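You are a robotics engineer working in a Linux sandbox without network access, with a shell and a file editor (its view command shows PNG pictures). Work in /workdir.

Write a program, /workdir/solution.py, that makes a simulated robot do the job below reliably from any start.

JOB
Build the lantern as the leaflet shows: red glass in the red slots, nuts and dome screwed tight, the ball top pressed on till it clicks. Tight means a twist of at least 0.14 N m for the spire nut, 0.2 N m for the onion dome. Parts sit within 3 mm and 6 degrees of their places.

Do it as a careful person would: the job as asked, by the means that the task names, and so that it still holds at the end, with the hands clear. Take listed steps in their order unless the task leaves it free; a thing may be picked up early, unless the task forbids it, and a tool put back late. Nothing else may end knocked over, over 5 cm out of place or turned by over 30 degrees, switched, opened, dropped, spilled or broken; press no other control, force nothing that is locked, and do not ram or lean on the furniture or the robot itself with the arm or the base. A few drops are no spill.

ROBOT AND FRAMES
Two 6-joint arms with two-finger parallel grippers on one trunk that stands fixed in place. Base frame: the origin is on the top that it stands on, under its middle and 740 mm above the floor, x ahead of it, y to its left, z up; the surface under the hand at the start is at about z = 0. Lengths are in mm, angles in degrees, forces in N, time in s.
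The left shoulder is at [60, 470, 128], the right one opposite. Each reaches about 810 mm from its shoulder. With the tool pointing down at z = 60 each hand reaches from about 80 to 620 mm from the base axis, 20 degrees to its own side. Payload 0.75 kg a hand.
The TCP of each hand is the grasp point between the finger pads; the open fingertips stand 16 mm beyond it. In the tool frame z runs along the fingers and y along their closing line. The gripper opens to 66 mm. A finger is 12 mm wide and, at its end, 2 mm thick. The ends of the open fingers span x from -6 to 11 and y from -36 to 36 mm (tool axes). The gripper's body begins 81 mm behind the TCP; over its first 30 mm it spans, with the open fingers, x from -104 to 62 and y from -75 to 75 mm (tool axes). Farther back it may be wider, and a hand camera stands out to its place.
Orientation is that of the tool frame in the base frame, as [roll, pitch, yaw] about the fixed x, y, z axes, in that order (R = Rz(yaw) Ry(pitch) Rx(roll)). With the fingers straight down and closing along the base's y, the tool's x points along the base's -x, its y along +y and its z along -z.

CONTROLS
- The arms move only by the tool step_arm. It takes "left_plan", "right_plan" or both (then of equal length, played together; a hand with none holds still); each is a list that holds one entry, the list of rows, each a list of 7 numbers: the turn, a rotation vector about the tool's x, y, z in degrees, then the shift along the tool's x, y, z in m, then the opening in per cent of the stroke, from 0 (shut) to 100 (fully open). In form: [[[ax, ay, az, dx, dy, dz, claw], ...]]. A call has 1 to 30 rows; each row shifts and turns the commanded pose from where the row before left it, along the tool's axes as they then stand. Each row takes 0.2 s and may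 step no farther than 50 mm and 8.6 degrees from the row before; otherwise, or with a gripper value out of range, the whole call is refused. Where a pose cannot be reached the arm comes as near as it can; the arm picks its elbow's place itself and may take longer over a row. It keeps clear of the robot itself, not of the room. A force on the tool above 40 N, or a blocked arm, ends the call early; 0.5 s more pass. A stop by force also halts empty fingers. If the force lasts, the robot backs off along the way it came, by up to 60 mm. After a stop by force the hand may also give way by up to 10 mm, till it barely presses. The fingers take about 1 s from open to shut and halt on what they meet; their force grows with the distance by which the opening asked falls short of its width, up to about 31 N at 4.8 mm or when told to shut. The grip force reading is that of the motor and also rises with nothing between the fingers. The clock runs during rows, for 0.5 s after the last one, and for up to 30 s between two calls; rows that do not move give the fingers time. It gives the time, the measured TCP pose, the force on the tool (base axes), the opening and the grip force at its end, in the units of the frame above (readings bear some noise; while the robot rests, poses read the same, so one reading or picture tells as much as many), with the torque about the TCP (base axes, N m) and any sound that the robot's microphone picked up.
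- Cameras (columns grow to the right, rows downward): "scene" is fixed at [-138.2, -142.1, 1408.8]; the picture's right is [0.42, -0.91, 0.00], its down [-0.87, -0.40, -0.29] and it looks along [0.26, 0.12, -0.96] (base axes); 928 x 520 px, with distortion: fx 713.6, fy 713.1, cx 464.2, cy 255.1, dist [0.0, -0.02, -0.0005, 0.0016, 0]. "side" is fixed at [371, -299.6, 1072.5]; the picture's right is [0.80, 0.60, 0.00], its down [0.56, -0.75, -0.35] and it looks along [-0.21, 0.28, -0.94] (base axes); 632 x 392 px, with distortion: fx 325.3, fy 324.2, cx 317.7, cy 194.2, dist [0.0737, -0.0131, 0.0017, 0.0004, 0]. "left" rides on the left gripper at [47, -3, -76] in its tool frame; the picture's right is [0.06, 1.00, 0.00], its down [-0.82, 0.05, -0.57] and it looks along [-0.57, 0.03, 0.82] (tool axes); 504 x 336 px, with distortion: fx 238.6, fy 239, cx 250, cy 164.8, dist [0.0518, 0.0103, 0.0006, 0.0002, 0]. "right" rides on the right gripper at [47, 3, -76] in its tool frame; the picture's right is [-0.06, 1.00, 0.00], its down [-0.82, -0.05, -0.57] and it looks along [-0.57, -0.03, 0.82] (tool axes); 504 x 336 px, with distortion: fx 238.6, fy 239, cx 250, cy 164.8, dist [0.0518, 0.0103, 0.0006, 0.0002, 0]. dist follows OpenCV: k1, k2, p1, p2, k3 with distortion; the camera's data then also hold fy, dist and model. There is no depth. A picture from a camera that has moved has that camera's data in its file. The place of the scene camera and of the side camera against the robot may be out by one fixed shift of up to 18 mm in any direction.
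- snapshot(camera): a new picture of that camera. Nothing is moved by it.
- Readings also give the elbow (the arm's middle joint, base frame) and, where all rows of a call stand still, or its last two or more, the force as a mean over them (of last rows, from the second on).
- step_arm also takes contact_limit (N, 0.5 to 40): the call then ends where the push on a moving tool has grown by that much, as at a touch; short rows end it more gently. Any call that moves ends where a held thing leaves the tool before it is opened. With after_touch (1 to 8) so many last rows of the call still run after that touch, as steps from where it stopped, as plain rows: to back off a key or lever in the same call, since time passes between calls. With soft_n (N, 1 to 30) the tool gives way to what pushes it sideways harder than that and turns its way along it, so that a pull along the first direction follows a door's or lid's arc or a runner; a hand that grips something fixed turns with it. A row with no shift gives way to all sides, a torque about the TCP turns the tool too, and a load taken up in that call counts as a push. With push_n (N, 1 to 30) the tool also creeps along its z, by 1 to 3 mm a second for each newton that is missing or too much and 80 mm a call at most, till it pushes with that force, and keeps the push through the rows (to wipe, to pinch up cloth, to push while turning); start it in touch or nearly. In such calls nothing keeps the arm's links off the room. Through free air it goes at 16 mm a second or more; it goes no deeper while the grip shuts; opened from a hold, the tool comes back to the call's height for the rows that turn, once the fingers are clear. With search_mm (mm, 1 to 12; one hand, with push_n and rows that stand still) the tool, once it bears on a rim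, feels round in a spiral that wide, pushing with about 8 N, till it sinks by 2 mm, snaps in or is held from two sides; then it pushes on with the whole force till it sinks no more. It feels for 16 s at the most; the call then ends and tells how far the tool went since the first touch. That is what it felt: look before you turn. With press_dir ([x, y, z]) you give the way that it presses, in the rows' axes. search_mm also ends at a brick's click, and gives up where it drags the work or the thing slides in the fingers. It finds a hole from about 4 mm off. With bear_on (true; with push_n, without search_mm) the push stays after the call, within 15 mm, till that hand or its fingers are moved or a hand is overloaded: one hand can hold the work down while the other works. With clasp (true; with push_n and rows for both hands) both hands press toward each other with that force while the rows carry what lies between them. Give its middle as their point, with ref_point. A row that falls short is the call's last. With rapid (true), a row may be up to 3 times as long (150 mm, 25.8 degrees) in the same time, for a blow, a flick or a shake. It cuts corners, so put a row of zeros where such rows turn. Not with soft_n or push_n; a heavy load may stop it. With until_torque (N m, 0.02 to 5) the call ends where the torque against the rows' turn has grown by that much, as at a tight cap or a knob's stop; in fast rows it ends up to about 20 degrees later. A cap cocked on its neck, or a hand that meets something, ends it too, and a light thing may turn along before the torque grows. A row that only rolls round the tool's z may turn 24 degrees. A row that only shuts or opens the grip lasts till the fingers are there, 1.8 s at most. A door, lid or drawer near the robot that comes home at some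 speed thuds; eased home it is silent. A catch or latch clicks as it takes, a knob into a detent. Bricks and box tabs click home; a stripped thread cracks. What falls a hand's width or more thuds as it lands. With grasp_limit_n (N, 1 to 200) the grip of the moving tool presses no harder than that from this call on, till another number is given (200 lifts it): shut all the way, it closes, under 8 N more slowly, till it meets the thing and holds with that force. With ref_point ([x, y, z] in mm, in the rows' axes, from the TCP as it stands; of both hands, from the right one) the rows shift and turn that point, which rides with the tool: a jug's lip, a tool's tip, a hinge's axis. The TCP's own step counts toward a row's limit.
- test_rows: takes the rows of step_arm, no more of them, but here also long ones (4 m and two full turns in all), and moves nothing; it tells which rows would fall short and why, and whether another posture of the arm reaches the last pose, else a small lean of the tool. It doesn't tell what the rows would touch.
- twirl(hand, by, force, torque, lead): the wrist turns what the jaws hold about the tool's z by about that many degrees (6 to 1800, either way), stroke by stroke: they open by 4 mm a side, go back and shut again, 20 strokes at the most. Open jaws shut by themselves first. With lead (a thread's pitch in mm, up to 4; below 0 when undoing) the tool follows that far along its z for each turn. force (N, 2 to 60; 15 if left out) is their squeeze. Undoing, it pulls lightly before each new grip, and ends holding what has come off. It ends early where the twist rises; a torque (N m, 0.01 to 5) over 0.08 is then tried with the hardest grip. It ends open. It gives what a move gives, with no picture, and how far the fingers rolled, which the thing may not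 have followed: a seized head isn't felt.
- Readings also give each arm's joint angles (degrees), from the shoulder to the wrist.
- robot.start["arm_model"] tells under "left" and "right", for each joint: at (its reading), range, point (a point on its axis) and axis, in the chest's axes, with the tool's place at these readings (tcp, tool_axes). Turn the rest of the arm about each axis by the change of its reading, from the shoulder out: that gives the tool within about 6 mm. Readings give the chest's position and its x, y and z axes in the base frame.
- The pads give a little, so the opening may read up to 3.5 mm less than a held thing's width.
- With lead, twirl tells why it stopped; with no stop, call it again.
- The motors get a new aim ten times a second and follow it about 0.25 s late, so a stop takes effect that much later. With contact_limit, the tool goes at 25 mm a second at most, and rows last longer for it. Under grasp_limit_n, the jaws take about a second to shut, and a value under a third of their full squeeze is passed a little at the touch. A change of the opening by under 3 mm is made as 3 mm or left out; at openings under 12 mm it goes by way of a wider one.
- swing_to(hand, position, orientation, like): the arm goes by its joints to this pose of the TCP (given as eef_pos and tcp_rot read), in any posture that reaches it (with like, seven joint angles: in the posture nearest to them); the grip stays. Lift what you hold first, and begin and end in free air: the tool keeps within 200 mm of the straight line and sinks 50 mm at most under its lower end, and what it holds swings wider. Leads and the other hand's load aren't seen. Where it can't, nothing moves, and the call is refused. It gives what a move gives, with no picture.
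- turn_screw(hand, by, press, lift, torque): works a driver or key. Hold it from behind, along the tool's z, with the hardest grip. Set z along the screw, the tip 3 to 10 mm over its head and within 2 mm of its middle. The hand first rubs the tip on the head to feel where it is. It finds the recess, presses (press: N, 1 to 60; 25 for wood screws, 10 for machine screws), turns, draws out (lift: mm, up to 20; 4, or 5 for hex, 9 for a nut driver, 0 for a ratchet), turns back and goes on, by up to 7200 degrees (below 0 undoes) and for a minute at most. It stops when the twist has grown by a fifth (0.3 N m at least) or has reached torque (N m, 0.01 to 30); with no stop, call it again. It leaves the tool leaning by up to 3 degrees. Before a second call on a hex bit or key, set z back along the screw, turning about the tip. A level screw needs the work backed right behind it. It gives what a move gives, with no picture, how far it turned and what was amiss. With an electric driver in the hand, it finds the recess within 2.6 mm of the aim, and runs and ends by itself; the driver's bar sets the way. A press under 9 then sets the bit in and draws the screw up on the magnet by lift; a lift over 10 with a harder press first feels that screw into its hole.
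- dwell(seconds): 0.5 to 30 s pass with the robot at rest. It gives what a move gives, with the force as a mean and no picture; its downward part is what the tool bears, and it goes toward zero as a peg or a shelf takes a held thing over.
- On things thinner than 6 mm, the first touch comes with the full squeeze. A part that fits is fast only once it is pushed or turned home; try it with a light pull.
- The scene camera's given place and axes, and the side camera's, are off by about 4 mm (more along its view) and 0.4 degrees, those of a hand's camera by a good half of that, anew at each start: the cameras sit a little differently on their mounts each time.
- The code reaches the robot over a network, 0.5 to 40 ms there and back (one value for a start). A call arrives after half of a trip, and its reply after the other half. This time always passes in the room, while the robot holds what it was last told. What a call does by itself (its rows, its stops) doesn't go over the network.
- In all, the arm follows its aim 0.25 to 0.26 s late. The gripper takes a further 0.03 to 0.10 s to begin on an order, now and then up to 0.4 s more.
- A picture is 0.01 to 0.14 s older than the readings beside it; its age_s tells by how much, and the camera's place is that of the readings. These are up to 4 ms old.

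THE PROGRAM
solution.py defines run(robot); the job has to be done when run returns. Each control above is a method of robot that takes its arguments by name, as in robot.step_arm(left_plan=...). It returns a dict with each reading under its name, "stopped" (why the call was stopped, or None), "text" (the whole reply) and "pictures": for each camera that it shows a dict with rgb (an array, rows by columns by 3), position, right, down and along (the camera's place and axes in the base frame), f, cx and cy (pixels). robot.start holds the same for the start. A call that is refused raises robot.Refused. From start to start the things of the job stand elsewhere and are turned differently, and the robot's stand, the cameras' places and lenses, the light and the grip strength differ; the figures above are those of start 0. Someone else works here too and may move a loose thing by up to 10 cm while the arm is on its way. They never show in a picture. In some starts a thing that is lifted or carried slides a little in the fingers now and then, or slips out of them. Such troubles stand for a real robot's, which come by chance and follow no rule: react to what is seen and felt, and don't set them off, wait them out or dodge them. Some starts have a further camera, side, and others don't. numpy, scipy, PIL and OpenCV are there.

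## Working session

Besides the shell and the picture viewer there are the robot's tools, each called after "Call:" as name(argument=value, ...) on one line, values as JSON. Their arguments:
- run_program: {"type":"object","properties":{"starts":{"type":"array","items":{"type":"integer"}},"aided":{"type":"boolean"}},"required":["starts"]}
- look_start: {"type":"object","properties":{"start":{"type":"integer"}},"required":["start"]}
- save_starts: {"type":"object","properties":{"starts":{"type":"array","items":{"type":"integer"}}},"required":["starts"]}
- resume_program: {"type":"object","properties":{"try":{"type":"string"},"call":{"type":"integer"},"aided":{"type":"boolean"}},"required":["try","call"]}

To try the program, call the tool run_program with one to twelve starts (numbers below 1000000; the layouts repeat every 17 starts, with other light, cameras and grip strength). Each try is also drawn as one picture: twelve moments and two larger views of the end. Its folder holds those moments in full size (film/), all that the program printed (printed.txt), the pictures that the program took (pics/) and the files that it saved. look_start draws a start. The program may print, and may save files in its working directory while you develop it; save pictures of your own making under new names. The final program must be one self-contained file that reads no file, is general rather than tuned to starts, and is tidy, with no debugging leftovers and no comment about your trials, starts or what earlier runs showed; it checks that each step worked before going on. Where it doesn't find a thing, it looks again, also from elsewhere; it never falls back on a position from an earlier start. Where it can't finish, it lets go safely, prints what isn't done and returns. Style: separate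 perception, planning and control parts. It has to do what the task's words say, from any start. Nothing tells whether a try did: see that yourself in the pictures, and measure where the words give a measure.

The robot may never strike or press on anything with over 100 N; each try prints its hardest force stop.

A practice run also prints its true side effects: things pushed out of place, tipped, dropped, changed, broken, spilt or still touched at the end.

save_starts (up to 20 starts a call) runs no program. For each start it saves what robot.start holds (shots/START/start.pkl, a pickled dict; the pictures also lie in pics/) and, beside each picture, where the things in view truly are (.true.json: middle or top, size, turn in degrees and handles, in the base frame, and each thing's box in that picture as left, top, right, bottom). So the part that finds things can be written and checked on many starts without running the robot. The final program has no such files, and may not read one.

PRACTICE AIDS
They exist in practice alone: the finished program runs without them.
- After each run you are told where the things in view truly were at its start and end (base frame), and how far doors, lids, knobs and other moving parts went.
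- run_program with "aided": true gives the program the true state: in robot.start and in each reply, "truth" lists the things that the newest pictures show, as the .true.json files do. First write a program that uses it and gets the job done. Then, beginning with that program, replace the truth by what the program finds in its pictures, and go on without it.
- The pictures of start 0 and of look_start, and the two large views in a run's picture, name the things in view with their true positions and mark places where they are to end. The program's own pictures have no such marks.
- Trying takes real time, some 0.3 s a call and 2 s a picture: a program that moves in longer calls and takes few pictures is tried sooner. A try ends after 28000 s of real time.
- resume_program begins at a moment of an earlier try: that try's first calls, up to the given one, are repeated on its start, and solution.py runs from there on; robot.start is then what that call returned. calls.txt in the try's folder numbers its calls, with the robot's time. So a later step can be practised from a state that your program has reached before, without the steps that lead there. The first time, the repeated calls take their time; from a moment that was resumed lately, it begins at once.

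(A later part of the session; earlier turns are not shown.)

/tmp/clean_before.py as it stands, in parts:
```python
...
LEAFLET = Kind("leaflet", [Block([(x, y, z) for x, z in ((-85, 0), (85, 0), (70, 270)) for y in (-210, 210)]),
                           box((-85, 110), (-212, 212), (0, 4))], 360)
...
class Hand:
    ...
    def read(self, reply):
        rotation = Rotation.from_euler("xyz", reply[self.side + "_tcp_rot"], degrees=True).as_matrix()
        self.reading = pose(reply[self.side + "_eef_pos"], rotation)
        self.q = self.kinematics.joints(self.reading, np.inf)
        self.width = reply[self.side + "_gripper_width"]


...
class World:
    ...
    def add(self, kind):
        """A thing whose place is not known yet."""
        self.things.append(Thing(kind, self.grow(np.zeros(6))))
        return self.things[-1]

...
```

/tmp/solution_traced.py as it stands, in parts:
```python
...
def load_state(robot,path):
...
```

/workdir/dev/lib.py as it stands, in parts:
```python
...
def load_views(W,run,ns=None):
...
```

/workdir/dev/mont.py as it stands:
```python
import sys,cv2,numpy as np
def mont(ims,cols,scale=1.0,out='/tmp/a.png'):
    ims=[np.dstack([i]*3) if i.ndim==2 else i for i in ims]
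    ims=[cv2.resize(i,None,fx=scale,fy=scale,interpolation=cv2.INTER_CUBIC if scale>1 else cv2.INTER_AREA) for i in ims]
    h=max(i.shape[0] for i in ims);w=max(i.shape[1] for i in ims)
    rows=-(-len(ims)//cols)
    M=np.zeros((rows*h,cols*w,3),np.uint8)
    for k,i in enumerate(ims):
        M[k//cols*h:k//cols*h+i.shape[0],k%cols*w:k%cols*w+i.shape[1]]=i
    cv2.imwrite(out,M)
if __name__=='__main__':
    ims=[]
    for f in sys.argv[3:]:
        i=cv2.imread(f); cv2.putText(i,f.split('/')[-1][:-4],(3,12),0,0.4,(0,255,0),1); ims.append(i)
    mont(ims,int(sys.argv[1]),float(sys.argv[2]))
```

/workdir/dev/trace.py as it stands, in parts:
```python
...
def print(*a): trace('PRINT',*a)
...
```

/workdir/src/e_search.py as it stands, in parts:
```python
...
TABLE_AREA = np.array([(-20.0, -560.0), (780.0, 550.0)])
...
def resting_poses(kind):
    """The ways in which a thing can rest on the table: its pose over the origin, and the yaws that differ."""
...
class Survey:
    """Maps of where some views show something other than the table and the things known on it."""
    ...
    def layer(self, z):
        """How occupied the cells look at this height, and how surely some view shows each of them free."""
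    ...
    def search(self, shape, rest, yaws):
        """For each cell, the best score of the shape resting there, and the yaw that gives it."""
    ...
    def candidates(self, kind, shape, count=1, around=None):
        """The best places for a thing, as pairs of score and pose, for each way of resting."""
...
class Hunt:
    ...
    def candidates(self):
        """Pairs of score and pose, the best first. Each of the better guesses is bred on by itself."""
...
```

```bash
cd /workdir; grep -v "review\|CHECKP\|identify" runs/044_start113/trace.txt | grep "big\|rack\|base cand\|leaflet\|sixth\|PRINT\|REPLY" | cut -c1-170 | head -60; ls runs/044_start113 | grep state
```

```text
[36 45s] base candidate 0.95 [ 265. -410.] 0.23 707
[36 45s] base candidate 0.82 [ 265. -410.] 0.17 721
[36 45s] base candidate 0.73 [280. -50.] 0.82 781
[36 45s] base candidate 0.70 [280. -50.] 0.86 784
[36 45s] base candidate 0.65 [280. -45.] 0.74 548
[36 45s] base candidate 0.63 [ 275. -405.] 0.18 517
[36 45s] base candidate 0.62 [280. -50.] 0.81 773
[36 45s] base candidate 0.58 [340. 365.] 0.25 180
[36 45s] base candidate 0.53 [340. 290.] 0.17 521
[36 45s] base candidate 0.48 [ 645. -200.] 0.18 347
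[36 45s] base candidate 0.45 [ 565. -175.] 0.16 469
[36 45s] base candidate 0.41 [ 650. -200.] 0.13 439
[36 45s] leaflet 0.57 [610. -40.] 0.00
[69 118s] sixth turn gain base -0.45
[69 118s] leaflet 0.56 [360. 325.] 0.00
[69 118s] big roof 0.98 [ 264. -404.]
[69 118s] sixth turn gain roof -0.69
[69 118s] big column rack 0.88 [192. 280.]
[69 118s] fit 9 column rack match 0.34 n 124 cost 0.97 d [ 2.37  0.72 -0.49  0.02  0.01 -0.64]
[69 118s] fit 19 column rack match 0.56 n 192 cost 1.88 d [-0.31  0.36 -0.38  0.03  0.02 -0.15]
[69 118s] fit 11 column rack match 0.63 n 135 cost 1.21 d [-0.44 -0.14 -0.37 -0.19  0.   -0.  ]
[69 118s] fit 7 column rack match 0.46 n 93 cost 1.04 d [-0.11 -0.29 -0.23 -0.02 -0.01  0.03]
[69 118s] big panel rack 0.51 [564. -96.]
[162 359s] big panel rack 0.32 [349.45  69.42]
[192 441s] big panel rack 0.28 [132.   -16.09]
[206 476s] fit 202 column rack match 0.54 n 110 cost 1.94 d [ 0.69  0.15 -0.08 -0.01 -0.04  0.18]
[206 476s] fit 204 column rack match 0.49 n 92 cost 0.97 d [-0.42 -0.1   0.15 -0.06  0.04 -0.09]
[206 476s] fit 206 column rack match 0.54 n 118 cost 1.05 d [-0.15 -0.3  -0.21 -0.05 -0.01 -0.17]
[206 476s] big panel rack 0.31 [236.   157.88]
[249 546s] fit 222 column rack match 0.48 n 151 cost 0.65 d [-0.01  0.21 -0.22 -0.06  0.01  0.13]
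[249 546s] fit 224 column rack match 0.55 n 150 cost 1.11 d [-0.46  0.29  0.03 -0.07  0.03  0.07]
[249 546s] fit 232 column rack match 0.42 n 136 cost 0.25 d [ 0.23 -0.15 -0.06  0.    0.01 -0.02]
[249 546s] fit 235 column rack match 0.93 n 84 cost 1.05 d [ 0.58 -0.68  1.21 -0.   -0.13 -0.07]
[249 546s] big panel rack 0.50 [560. -96.]
[259 569s] big panel rack 0.54 [ 561.45 -118.58]
[265 583s] big panel rack 0.07 [104.   -60.09]
[272 600s] fit 268 column rack match 0.56 n 108 cost 0.39 d [ 0.04  0.33 -0.17  0.   -0.    0.04]
[272 600s] fit 270 column rack match 0.53 n 93 cost 0.49 d [-0.21 -0.21  0.13 -0.06  0.02 -0.  ]
[272 600s] fit 272 column rack match 0.54 n 118 cost 0.33 d [-0.09 -0.2  -0.09 -0.01 -0.03 -0.04]
[272 600s] big panel rack 0.31 [236.   157.88]
[305 645s] fit 278 column rack match 0.36 n 120 cost 0.69 d [-0.1   0.48 -0.08  0.02  0.01 -0.03]
[305 645s] fit 280 column rack match 0.63 n 125 cost 1.52 d [-0.46 -0.5  -0.11 -0.1   0.02 -0.02]
[305 645s] fit 288 column rack match 0.58 n 151 cost 0.38 d [ 0.1  -0.23 -0.03 -0.09 -0.02 -0.03]
[305 645s] fit 293 column rack match 0.94 n 88 cost 0.23 d [ 0.37 -0.12  0.47 -0.02 -0.05  0.05]
[305 645s] big panel rack 0.50 [120. 228.]
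[311 658s] big panel rack 0.47 [ 561.45 -130.58]
[317 668s] big panel rack 0.11 [132.   -60.09]
[324 685s] fit 320 column rack match 0.52 n 110 cost 1.72 d [ 0.66  0.4  -0.07  0.01 -0.04  0.18]
[324 685s] fit 322 column rack match 0.52 n 92 cost 0.88 d [-0.03 -0.46  0.13 -0.03 -0.02 -0.06]
[324 685s] fit 324 column rack match 0.55 n 120 cost 0.77 d [ 0.27 -0.22  0.09 -0.03 -0.01 -0.11]
[324 685s] big panel rack 0.31 [240.   157.88]
[357 730s] fit 328 column rack match 0.48 n 86 cost 0.94 d [ 0.06  0.43 -0.15  0.01 -0.02  0.17]
[357 730s] fit 330 column rack match 0.37 n 117 cost 0.43 d [-0.03  0.26 -0.15  0.01  0.   -0.01]
[357 730s] fit 332 column rack match 0.60 n 134 cost 0.55 d [-0.35  0.   -0.02 -0.09  0.01  0.01]
[357 730s] fit 340 column rack match 0.54 n 189 cost 2.65 d [ 0.63  0.59 -0.04  0.03 -0.   -0.06]
[357 730s] big panel rack 0.56 [ 88. 216.]
[357 730s] fit 330 panel rack match 0.02 n 236 cost 5.01 d [-0.8  -0.76  0.01  0.    0.01 -4.45]
[357 730s] fit 340 panel rack match 0.04 n 208 cost 3.16 d [ 1.74 -5.47  0.01  0.   -0.02 -2.11]
[357 730s] fit 328 panel rack match 0.03 n 165 cost 0.38 d [-2.44 -0.32  0.01 -0.    0.01 -0.12]
[357 730s] PRINT Stopped: can't find: panel rack
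state_big162.pkl
state_big192.pkl
state_big206.pkl
state_big249.pkl
state_big259.pkl
state_big265.pkl
state_big272.pkl
state_big305.pkl
state_big311.pkl
state_big317.pkl
state_big324.pkl
state_big357.pkl
state_big69.pkl
state_end.pkl
```

```bash
cd /workdir; for d in runs/03[679]_start* runs/042_start*; do echo "${d##*/} $(grep '\] leaflet\|\] big ' $d/trace.txt | head -5 | sed 's/.*s\] //; s/big //; s/  */ /g' | tr '\n' '|' | cut -c1-190)"; done | head -40; sed -n 1,30p dev/t31.py; python3 - <<'E'
import json,glob
for s in range(17):
    for f in glob.glob(f'/workdir/shots/{s}/pics/*scene.true.json'):
        d=json.load(open(f)); d=d if isinstance(d,list) else d.get('things',d)
        print(s,[(t['name'],t['centre'],t['yaw']) for t in d if 'leaflet' in t['name']])
E
```

```text
036_start60 leaflet 0.69 [555. 0.] -8.00|leaflet 0.78 [555. 10.] 0.00|panel rack 0.97 [304. 319.]|column rack 0.96 [200. 319.]|roof 0.95 [ 268. -301.]|
036_start61 leaflet 0.71 [625. -45.] -6.00|leaflet 0.78 [610. -25.] 0.00|roof 0.99 [ 264. -444.]|column rack 0.96 [244. 264.]|panel rack 0.87 [400. 176.]|
036_start62 leaflet 0.77 [620. -40.] -2.00|leaflet 0.74 [610. -25.] 0.00|roof 0.97 [ 264. -408.]|panel rack 0.91 [320. 284.]|column rack 0.91 [188. 284.]|
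036_start63 leaflet 0.66 [590. -40.] -8.00|leaflet 0.79 [580. -35.] -6.00|roof 0.97 [ 336. -288.]|column rack 0.94 [184. 216.]|panel rack 0.87 [380. 268.]|
036_start64 leaflet 0.69 [575. -20.] 0.00|leaflet 0.70 [570. -20.] 0.00|roof 0.96 [ 248. -328.]|panel rack 0.94 [296. 244.]|column rack 0.94 [112. 216.]|
036_start65 leaflet 0.67 [610. -65.] -2.00|leaflet 0.75 [615. -60.] 2.00|column rack 0.98 [224. 268.]|roof 0.96 [ 272. -328.]|panel rack 0.86 [444. 212.]|
036_start66 leaflet 0.67 [590. -25.] 4.00|leaflet 0.79 [600. -20.] 0.00|column rack 0.97 [272. 248.]|roof 0.94 [ 168. -304.]|panel rack 0.72 [452. 248.]|
036_start67 leaflet 0.71 [615. 5.] 0.00|leaflet 0.83 [605. -5.] 0.00|column rack 0.98 [280. 324.]|roof 0.96 [ 380. -372.]|panel rack 0.87 [432. 292.]|
037_start68 leaflet 0.69 [560. 20.] -6.00|leaflet 0.74 [565. 5.] 0.00|panel rack 0.97 [288. 324.]|column rack 0.97 [140. 256.]|roof 0.96 [ 272. -192.]|
037_start69 leaflet 0.75 [615. -35.] 2.00|leaflet 0.78 [615. -35.] 0.00|column rack 0.96 [276. 192.]|roof 0.95 [ 252. -336.]|panel rack 0.88 [420. 168.]|
037_start70 leaflet 0.68 [595. 30.] -4.00|leaflet 0.72 [600. 30.] -4.00|column rack 0.98 [268. 240.]|roof 0.98 [ 300. -296.]|panel rack 0.84 [376. 244.]|
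037_start71 leaflet 0.65 [625. 30.] 0.00|leaflet 0.67 [615. 30.] 0.00|column rack 0.98 [292. 228.]|roof 0.97 [ 272. -340.]|panel rack 0.86 [408. 248.]|
037_start72 leaflet 0.65 [615. -30.] 0.00|leaflet 0.75 [615. -40.] 0.00|column rack 0.98 [268. 244.]|roof 0.97 [ 280. -296.]|panel rack 0.84 [460. 188.]|
037_start73 leaflet 0.64 [625. -15.] 0.00|leaflet 0.71 [625. -35.] 0.00|roof 0.96 [ 264. -276.]|column rack 0.94 [196. 240.]|panel rack 0.77 [392. 244.]|
037_start74 leaflet 0.71 [625. -55.] 0.00|leaflet 0.76 [620. -25.] 0.00|column rack 0.99 [212. 292.]|roof 0.96 [ 244. -352.]|panel rack 0.93 [388. 240.]|
037_start75 leaflet 0.73 [545. 10.] 2.00|leaflet 0.76 [565. 0.] 0.00|column rack 0.90 [204. 336.]|roof 0.90 [ 148. -308.]|panel rack 0.85 [392. 304.]|
037_start76 leaflet 0.72 [635. -30.] 0.00|leaflet 0.73 [610. -25.] 0.00|column rack 0.98 [248. 244.]|roof 0.96 [ 296. -428.]|panel rack 0.86 [360. 252.]|
037_start77 leaflet 0.68 [560. 20.] -6.00|leaflet 0.75 [555. 10.] 0.00|column rack 0.96 [200. 319.]|roof 0.96 [ 264. -301.]|panel rack 0.93 [304. 323.]|
037_start78 leaflet 0.56 [630. -35.] 8.00|leaflet 0.76 [610. -25.] 0.00|roof 0.98 [ 268. -444.]|column rack 0.96 [248. 264.]|panel rack 0.89 [400. 180.]|
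037_start79 leaflet 0.74 [620. -40.] -4.00|leaflet 0.76 [615. -25.] 0.00|roof 0.97 [ 268. -408.]|panel rack 0.96 [320. 284.]|column rack 0.93 [192. 280.]|
039_start80 leaflet 0.72 [600. -40.] -6.00|leaflet 0.80 [580. -35.] -6.00|roof 0.97 [ 336. -288.]|column rack 0.95 [188. 212.]|panel rack 0.86 [380. 268.]|
039_start81 leaflet 0.59 [580. -25.] 0.00|leaflet 0.70 [570. -20.] 0.00|panel rack 0.97 [296. 240.]|roof 0.96 [ 248. -328.]|column rack 0.94 [116. 216.]|
039_start82 leaflet 0.70 [620. -50.] -2.00|leaflet 0.73 [615. -60.] 2.00|column rack 0.98 [224. 272.]|roof 0.97 [ 268. -328.]|panel rack 0.88 [444. 212.]|
039_start83 leaflet 0.70 [595. -25.] 2.00|leaflet 0.78 [600. -20.] 0.00|column rack 0.98 [272. 248.]|roof 0.94 [ 168. -304.]|panel rack 0.81 [452. 244.]|
039_start84 leaflet 0.77 [605. -30.] 0.00|leaflet 0.83 [605. -5.] 0.00|column rack 0.98 [280. 324.]|roof 0.96 [ 380. -372.]|panel rack 0.89 [432. 292.]|
039_start85 leaflet 0.66 [575. 10.] 0.00|leaflet 0.73 [565. 10.] 0.00|roof 0.97 [ 272. -192.]|panel rack 0.95 [288. 324.]|column rack 0.95 [140. 252.]|
039_start86 leaflet 0.68 [615. -40.] 0.00|leaflet 0.70 [610. -35.] 0.00|roof 0.97 [ 252. -336.]|column rack 0.97 [272. 188.]|panel rack 0.71 [416. 172.]|
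039_start87 leaflet 0.69 [600. 35.] -2.00|leaflet 0.74 [600. 30.] -4.00|column rack 0.98 [268. 240.]|roof 0.96 [ 300. -296.]|panel rack 0.91 [376. 244.]|
039_start88 leaflet 0.68 [620. 25.] 0.00|leaflet 0.70 [620. 30.] 0.00|column rack 0.98 [292. 228.]|roof 0.96 [ 272. -340.]|panel rack 0.82 [408. 248.]|
039_start89 leaflet 0.68 [615. -30.] 0.00|leaflet 0.76 [620. -35.] 0.00|column rack 0.98 [264. 244.]|roof 0.96 [ 276. -296.]|panel rack 0.80 [456. 192.]|
039_start90 leaflet 0.60 [620. -40.] 2.00|leaflet 0.79 [625. -35.] 0.00|roof 0.96 [ 264. -276.]|column rack 0.93 [196. 240.]|panel rack 0.89 [392. 244.]|
039_start91 leaflet 0.62 [625. -60.] 0.00|leaflet 0.62 [615. -25.] 0.00|column rack 0.97 [208. 288.]|roof 0.96 [ 240. -352.]|panel rack 0.91 [380. 240.]|
042_start100 leaflet 0.74 [595. -20.] 0.00|leaflet 0.80 [605. -20.] 0.00|column rack 0.97 [272. 248.]|roof 0.94 [ 168. -304.]|panel rack 0.81 [452. 244.]|
042_start101 leaflet 0.71 [610. 0.] 0.00|leaflet 0.83 [605. -5.] 0.00|column rack 0.96 [280. 324.]|roof 0.96 [ 380. -376.]|panel rack 0.89 [432. 292.]|
042_start102 leaflet 0.69 [575. 5.] 0.00|leaflet 0.77 [565. 10.] 0.00|column rack 0.98 [140. 252.]|roof 0.97 [ 272. -192.]|panel rack 0.94 [288. 324.]|
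042_start103 leaflet 0.70 [600. -35.] -2.00|leaflet 0.76 [610. -35.] 0.00|roof 0.97 [ 252. -336.]|column rack 0.97 [272. 188.]|panel rack 0.82 [416. 172.]|
042_start92 leaflet 0.72 [545. 15.] 2.00|leaflet 0.73 [565. 0.] -2.00|column rack 0.90 [208. 336.]|roof 0.90 [ 148. -308.]|panel rack 0.85 [392. 304.]|
042_start93 leaflet 0.61 [615. -20.] 0.00|leaflet 0.80 [605. -25.] 0.00|column rack 0.98 [248. 244.]|roof 0.96 [ 300. -428.]|panel rack 0.88 [356. 248.]|
042_start94 leaflet 0.66 [555. 10.] -8.00|leaflet 0.75 [555. 10.] 0.00|roof 0.96 [ 264. -301.]|column rack 0.96 [200. 323.]|panel rack 0.92 [304. 323.]|
042_start95 leaflet 0.64 [615. -45.] -8.00|leaflet 0.73 [610. -25.] 0.00|roof 0.99 [ 268. -444.]|column rack 0.95 [248. 260.]|panel rack 0.89 [400. 176.]|
import sys; sys.path.insert(0,'/workdir/dev')
exec(open('/workdir/dev/lib.py').read()); exec(open('/workdir/src/z_job.py').read())
def plot(W,name):
    im=np.full((820,1200,3),255,np.uint8)
    px=lambda p:(int(600-p[1]),int(780-p[0]))
    for t in W.present():
        for p in carry(W.pose(t),t.kind.shape.cloud): cv2.circle(im,px(p),1,(0,0,255) if t.kind is NUT else (120,120,120),-1)
        if t.kind is NUT: cv2.line(im,px(W.pose(t)[:3,3]),px(carry(W.pose(t),(0,0,45))),(255,0,0),1)
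    for sh,T in W.fixtures:
        for p in carry(T,sh.cloud): cv2.circle(im,px(p),1,(0,0,0),-1)
    cv2.putText(im,name,(10,30),0,1,(0,0,0),2)
    return im
if __name__=='__main__':
  ims=[]
  for s in (17,24,26):
    J=load_job(None,f'/workdir/runs/020_start{s}/state_end.pkl'); W=J.world
    for n in J.parts(NUT): T=W.pose(n); print(s,n.fitted,T[:3,3],T[:3,2])
    ims.append(plot(W,str(s)))
  mont(ims,2,0.65)
0 []
1 []
2 []
3 []
4 []
5 []
6 []
7 []
8 []
9 []
10 []
11 []
12 []
13 []
14 []
15 []
16 []
```

```bash
cd /workdir; ls runs/044_start113/pics/*.png | sed -n 5,20p | tr '\n' ' ' > /tmp/l.txt; python3 dev/mont.py 4 0.65 $(cat /tmp/l.txt)
```

```text
(no output)
```

View /tmp/a.png

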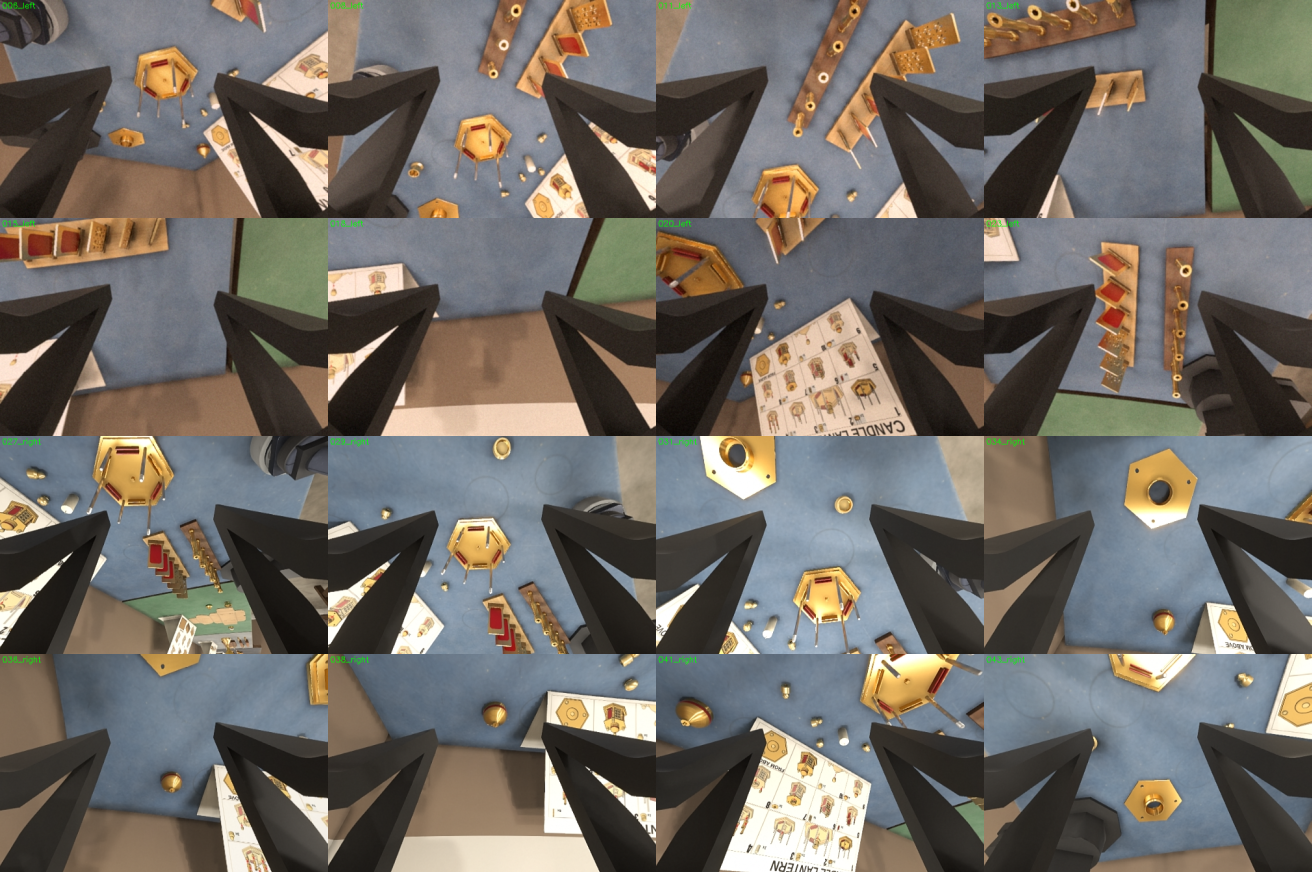

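```bash
cd /workdir; export OMP_NUM_THREADS=1 OPENBLAS_NUM_THREADS=1; grep -n "def load_views" -A16 dev/lib.py; grep -n "def mont" -A10 dev/lib.py; cat > dev/t71.py <<'E'
exec(open('/workdir/dev/t31.py').read().split("\nif __name__")[0])
run='/workdir/runs/044_start113'
L,ex=load_state(None,run+'/state_big69.pkl'); W=L.world
views=load_views(W,run,set(ex['ns'])); views=list(views.values()) if isinstance(views,dict) else views
lf=W.things[1]; lf.lost=True
S=Survey(W,views,TABLE_AREA,5); occ,free=S.layer(3.0)
sc,yaw=S.search(LEAFLET.shape,*resting_poses(LEAFLET)[0])
print(S.candidates(LEAFLET,LEAFLET.shape,3) and [(round(float(s),2),T[:2,3]) for s,T in S.candidates(LEAFLET,LEAFLET.shape,3)])
ims=[cv2.cvtColor(cv2.resize((255*np.clip(a,0,1)).astype(np.uint8).T[::-1,::-1],None,fx=2.8,fy=2.8,interpolation=0),cv2.COLOR_GRAY2BGR) for a in (occ,free,sc)]
mont(ims,2,1)
E
python3 dev/t71.py
```

```text
80:def load_views(W,run,ns=None):
81-    D=f'/workdir/runs/{run}'; V={}; hands=list(W.hands.values())
82-    recs=pickle.load(open(D+'/views.pkl','rb'))
83-    files=sorted([f for f in glob.glob(D+'/pics/*.png') if '/000_' not in f],key=lambda f:int(f.split('/')[-1].split('_')[0]))
84-    keep=[(h.q,h.width) for h in hands]
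85-    for (n,side,js),f in list(zip(recs[::-1],files[::-1]))[::-1]:
86-        assert f.endswith(side+'.png')
87-        if ns is None or n in ns:
88-            for H,(q,w) in zip(hands,js): H.q,H.width=q,w
89-            v=View(hands,W.hands[side],loadpic(f)); v.n=n; V[n]=v
90-    for h,(q,w) in zip(hands,keep): h.q,h.width=q,w
91-    return V
92-def crop_at(W,v,t,r=28,s=7,shape=None,T=None,dots=True):
93-    T=W.relative(t,v.hand.camera,v) if T is None else T; sh=shape or t.kind.shape; c=v.picture.project(carry(T,sh.centre)[None])[0]
94-    return draw(v.picture,[(sh,T)] if dots else [],s,(c[0]-r,c[1]-r,c[0]+r,c[1]+r),gamma=.8)Traceback (most recent call last):
  File "/workdir/dev/t71.py", line 4, in <module>
    views=load_views(W,run,set(ex['ns'])); views=list(views.values()) if isinstance(views,dict) else views
  File "<string>", line 82, in load_views
FileNotFoundError: [Errno 2] No such file or directory: '/workdir/runs//workdir/runs/044_start113/views.pkl'
```

View /tmp/a.png

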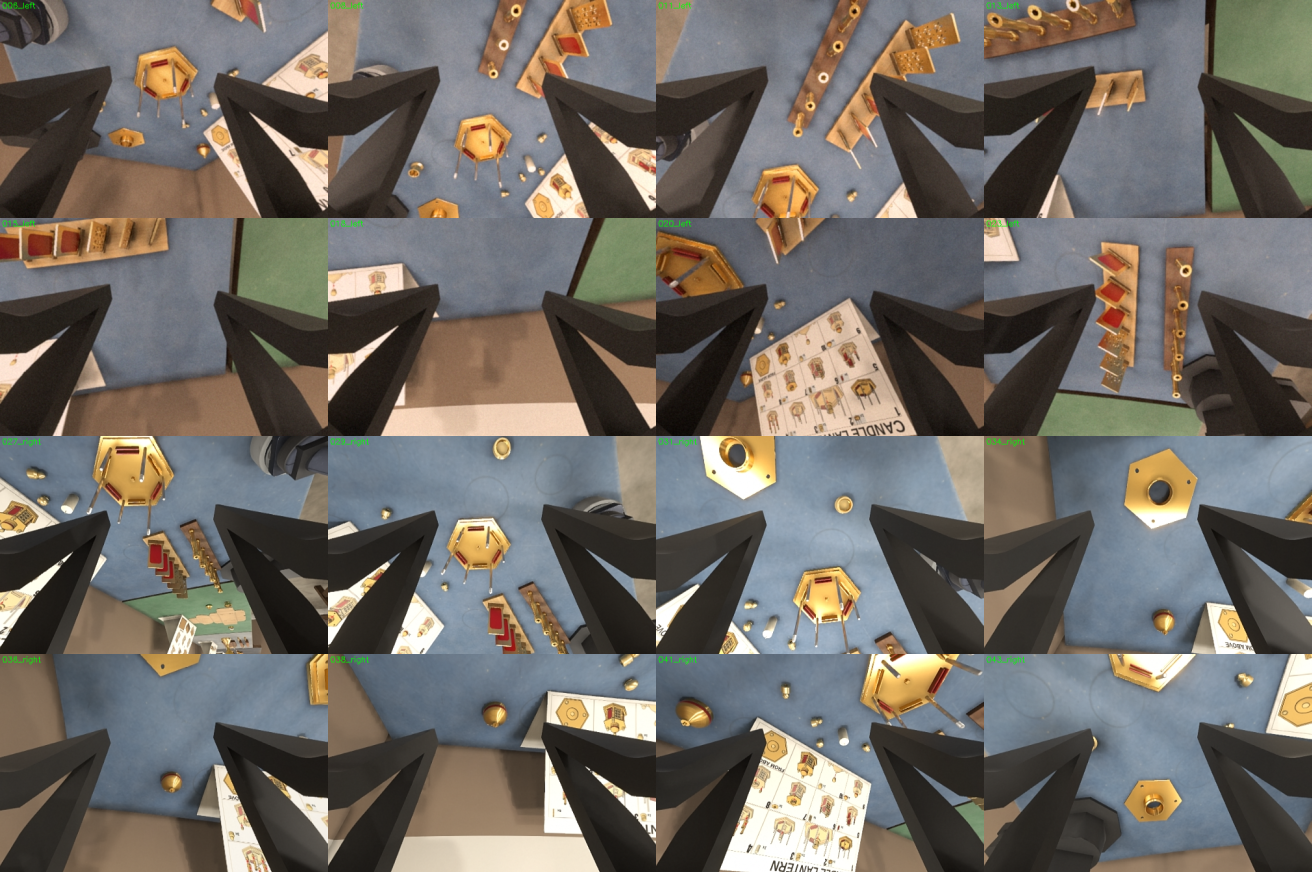

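```bash
cd /workdir; export OMP_NUM_THREADS=1 OPENBLAS_NUM_THREADS=1; sed -i "s#load_views(W,run,#load_views(W,'044_start113',#" dev/t71.py; python3 dev/t71.py && cp /tmp/a.png /tmp/b.png
```

```text
[(0.56, array([360., 325.])), (0.54, array([610., -55.])), (0.41, array([590., 170.]))]
```

View /tmp/b.png

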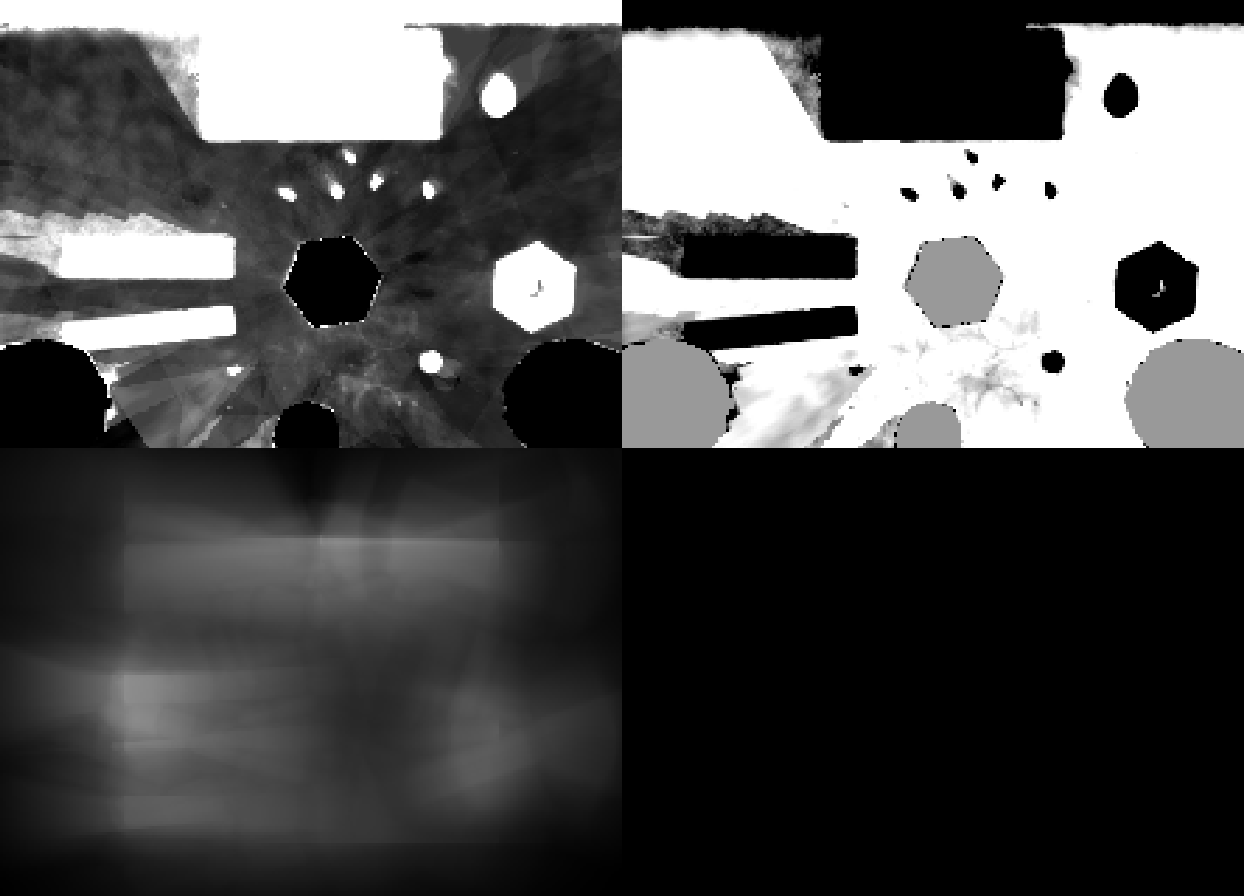

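```bash
cd /workdir; export OMP_NUM_THREADS=1 OPENBLAS_NUM_THREADS=1; cat > dev/t72.py <<'E'
exec(open('/workdir/dev/t31.py').read().split("\nif __name__")[0])
import glob,os
rows=[];seen=set()
for d in sorted(glob.glob('/workdir/runs/0[234]*_start*')):
    s=int(d.split('start')[1])
    if s in seen: continue
    fs=sorted([f for f in glob.glob(d+'/pics/*.png') if '/000_' not in f],key=lambda f:int(f.split('/')[-1].split('_')[0]))
    if len(fs)<16 or 'left' not in fs[3] or 'right' not in fs[11]: continue
    seen.add(s)
    for side,f in (('L',fs[3]),('R',fs[11])):
        im=cv2.GaussianBlur(cv2.imread(f).astype(np.float32),(0,0),.8); b,g,r=np.moveaxis(im,2,0); tot=r+g+b+20
        bl=(b-r)/tot; box=(slice(190,290),slice(215,290)); fin=(slice(250,300),slice(20,60))
        rows.append((np.median(bl[box]),s,side,np.median(im[box].reshape(-1,3),axis=0)[::-1],np.median(im[fin].reshape(-1,3),axis=0)[::-1],np.median(bl[fin]),np.std(bl[box])))
rows.sort(key=lambda r:r[0])
print(len(rows))
for r in rows[:14]+rows[len(rows)//2:len(rows)//2+2]+rows[-5:]: print('%.3f'%r[0],*r[1:5],'%.3f %.3f'%r[5:])
print(np.percentile([r[0] for r in rows],[1,5,25,50,75,95,99]))
E
python3 dev/t72.py
```

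```text
206
0.039 113 L [113.18 117.76 127.51] [37.86 30.75 25.24] -0.111 0.006
0.050 67 L [114.61 126.21 132.77] [43.36 40.29 36.67] -0.047 0.143
0.063 23 L [138.46 151.84 168.33] [44.39 39.66 36.71] -0.055 0.006
0.065 86 L [103.44 111.99 126.68] [35.68 30.94 28.38] -0.064 0.006
0.067 31 R [125.94 138.52 153.14] [169.48 142.15 115.77] -0.119 0.109
0.068 91 R [123.94 135.63 153.28] [51.48 46.19 41.97] -0.060 0.007
0.069 8 R [122.3  134.88 151.1 ] [148.81 123.63 101.46] -0.117 0.087
0.069 22 L [108.22 118.85 134.43] [36.82 31.96 27.79] -0.077 0.005
0.071 66 L [134.11 148.21 166.63] [46.38 41.78 37.64] -0.060 0.090
0.072 84 L [116.87 134.03 142.55] [42.85 41.67 39.68] -0.021 0.141
0.073 33 L [104.08 117.34 123.28] [36.75 35.13 32.66] -0.032 0.142
0.074 29 L [141.36 159.42 178.09] [48.06 44.51 40.2 ] -0.051 0.009
0.074 94 L [115.05 131.29 145.77] [39.58 37.27 34.47] -0.039 0.006
0.075 113 R [121.18 137.49 153.94] [51.3  47.94 42.74] -0.055 0.086
0.098 106 R [ 94.48 111.39 129.19] [126.22 110.    94.33] -0.089 0.026
0.098 36 L [103.77 122.47 141.56] [35.99 34.8  32.13] -0.031 0.013
0.131 95 L [102.6  127.48 155.37] [33.18 34.39 35.11] 0.016 0.006
0.133 69 R [ 96.14 120.06 145.35] [129.03 120.26 106.74] -0.059 0.079
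0.133 88 R [ 95.86 122.   147.92] [127.18 118.57 103.71] -0.063 0.006
0.134 68 R [ 81.57 102.72 126.41] [42.46 44.83 45.41] 0.015 0.006
0.136 53 L [114.13 142.44 175.37] [38.57 40.36 42.14] 0.026 0.011
[0.06 0.07 0.09 0.1  0.11 0.12 0.13]
```

```bash
cd /workdir; export OMP_NUM_THREADS=1 OPENBLAS_NUM_THREADS=1; cat > dev/t73.py <<'E'
import glob,cv2,numpy as np,sys
np.set_printoptions(linewidth=200,suppress=True,precision=3)
def stats(f):
    im=cv2.GaussianBlur(cv2.imread(f).astype(np.float32),(0,0),1.5)[::3,::3,::-1]
    low=im[im.shape[0]//2:].reshape(-1,3); l=low.sum(1); a,b=np.percentile(l,[5,22]); fin=low[(l>=a)&(l<=b)].mean(0)
    px=im.reshape(-1,3); px=px[px.sum(1)>2*fin.sum()]; lr=np.log(px[:,2]/px[:,0]); t=lr>np.percentile(lr,95)-0.12
    return np.log(fin[2]/fin[0]),np.median(lr[t]),t.mean(),fin.sum()/3,np.log(fin[1]**2/fin[0]/fin[2]),np.median(np.log(px[t,1]**2/px[t,0]/px[t,2]))
for d in ('044_start113','042_start95','039_start86','042_start94','039_start91','039_start88'):
  for side in ('left','right'):
    fs=sorted(glob.glob(f'/workdir/runs/{d}/pics/*_{side}.png'))
    A=np.array([stats(f) for f in fs[:90]])
    q=lambda k:np.percentile(A[:,k],[3,50,97])
    print(d,side,len(A),'finger',q(0),'table',q(1),'corr %.2f'%np.corrcoef(A[:,0],A[:,1])[0,1],'lum',q(3).round(),'green',np.median(A[:,4:],axis=0))
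E
python3 dev/t73.py
```

```text
044_start113 left 88 finger [-0.447 -0.374 -0.307] table [0.07  0.091 0.12 ] corr -0.18 lum [23. 33. 44.] green [-0.022 -0.043]
044_start113 right 82 finger [-0.276 -0.214 -0.153] table [0.19  0.223 0.246] corr -0.03 lum [21. 34. 45.] green [0.039 0.014]
042_start95 left 90 finger [0.014 0.061 0.094] table [0.375 0.395 0.415] corr 0.44 lum [23. 33. 42.] green [0.024 0.022]
042_start95 right 90 finger [-0.203 -0.137 -0.053] table [0.221 0.248 0.273] corr -0.07 lum [21. 33. 43.] green [-0.028 -0.015]
039_start86 left 84 finger [-0.277 -0.24  -0.214] table [0.156 0.182 0.201] corr 0.18 lum [21. 30. 37.] green [-0.052 -0.042]
039_start86 right 90 finger [-0.199 -0.139 -0.067] table [0.251 0.271 0.298] corr 0.33 lum [21. 29. 44.] green [-0.034 -0.026]
042_start94 left 90 finger [-0.191 -0.148 -0.11 ] table [0.205 0.222 0.247] corr 0.14 lum [27. 35. 47.] green [0.022 0.022]
042_start94 right 90 finger [-0.197 -0.073  0.024] table [0.274 0.298 0.338] corr -0.22 lum [15. 28. 43.] green [-0.018 -0.01 ]
039_start91 left 90 finger [-0.244 -0.167 -0.118] table [0.219 0.238 0.263] corr 0.23 lum [24. 33. 43.] green [-0.014 -0.026]
039_start91 right 90 finger [-0.304 -0.233 -0.148] table [0.148 0.19  0.221] corr -0.08 lum [22. 35. 51.] green [-0.024 -0.034]
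039_start88 left 90 finger [-0.151 -0.108 -0.078] table [0.277 0.309 0.327] corr -0.10 lum [20. 26. 33.] green [ 0.013 -0.004]
039_start88 right 90 finger [-0.045  0.025  0.132] table [0.368 0.401 0.435] corr 0.08 lum [18. 26. 36.] green [0.078 0.049]
```

```bash
cd /workdir; export OMP_NUM_THREADS=1 OPENBLAS_NUM_THREADS=1; cat > dev/t74.py <<'E'
import glob,cv2,numpy as np,sys
np.set_printoptions(linewidth=200,suppress=True,precision=3)
def ratio(f):
    rgb=cv2.imread(f)[...,::-1]
    red,green,blue=cv2.blur(rgb.astype(np.float32),(5,5)).reshape(-1,3).T
    r=(blue/(red+1))[green>0.6*np.percentile(green,70)]
    t=r>0.88*np.percentile(r,92)
    return np.median(r[t]),t.mean()
rows=[];seen=set()
for d in sorted(glob.glob('/workdir/runs/0[1234]*_start*')):
    s=int(d.split('start')[1])
    if s in seen: continue
    for side in('left','right'):
        fs=sorted(glob.glob(f'{d}/pics/*_{side}.png'),key=lambda f:int(f.split('/')[-1].split('_')[0]))
        if len(fs)<17 or '/000_' not in fs[0]: continue
        seen.add(s); a,share=ratio(fs[0]); b=np.median([ratio(f)[0] for f in fs[1:13]])
        rows.append((a/b,s,side=='left',a,b,share))
A=np.array(sorted(rows)); print(len(A)); print(A[:6]); print(A[-6:]); print(np.percentile(A[:,4],[0,5,25,50,75,95,100]),np.percentile(A[:,5],[0,5,50]))
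E
python3 dev/t74.py
```

```text
210
[[ 0.991 77.     1.     1.254  1.265  0.366]
 [ 0.991 57.     1.     1.273  1.284  0.463]
 [ 0.992 60.     1.     1.361  1.372  0.464]
 [ 0.992 68.     1.     1.387  1.397  0.668]
 [ 0.993 23.     1.     1.181  1.19   0.375]
 [ 0.993 94.     1.     1.235  1.244  0.431]]
[[ 1.027 39.     0.     1.291  1.256  0.459]
 [ 1.028 14.     0.     1.42   1.382  0.475]
 [ 1.028 28.     0.     1.471  1.431  0.483]
 [ 1.029 59.     0.     1.326  1.289  0.539]
 [ 1.029 83.     0.     1.402  1.362  0.544]
 [ 1.034 69.     0.     1.539  1.488  0.452]]
[1.092 1.242 1.292 1.324 1.365 1.43  1.502] [0.352 0.374 0.475]
```

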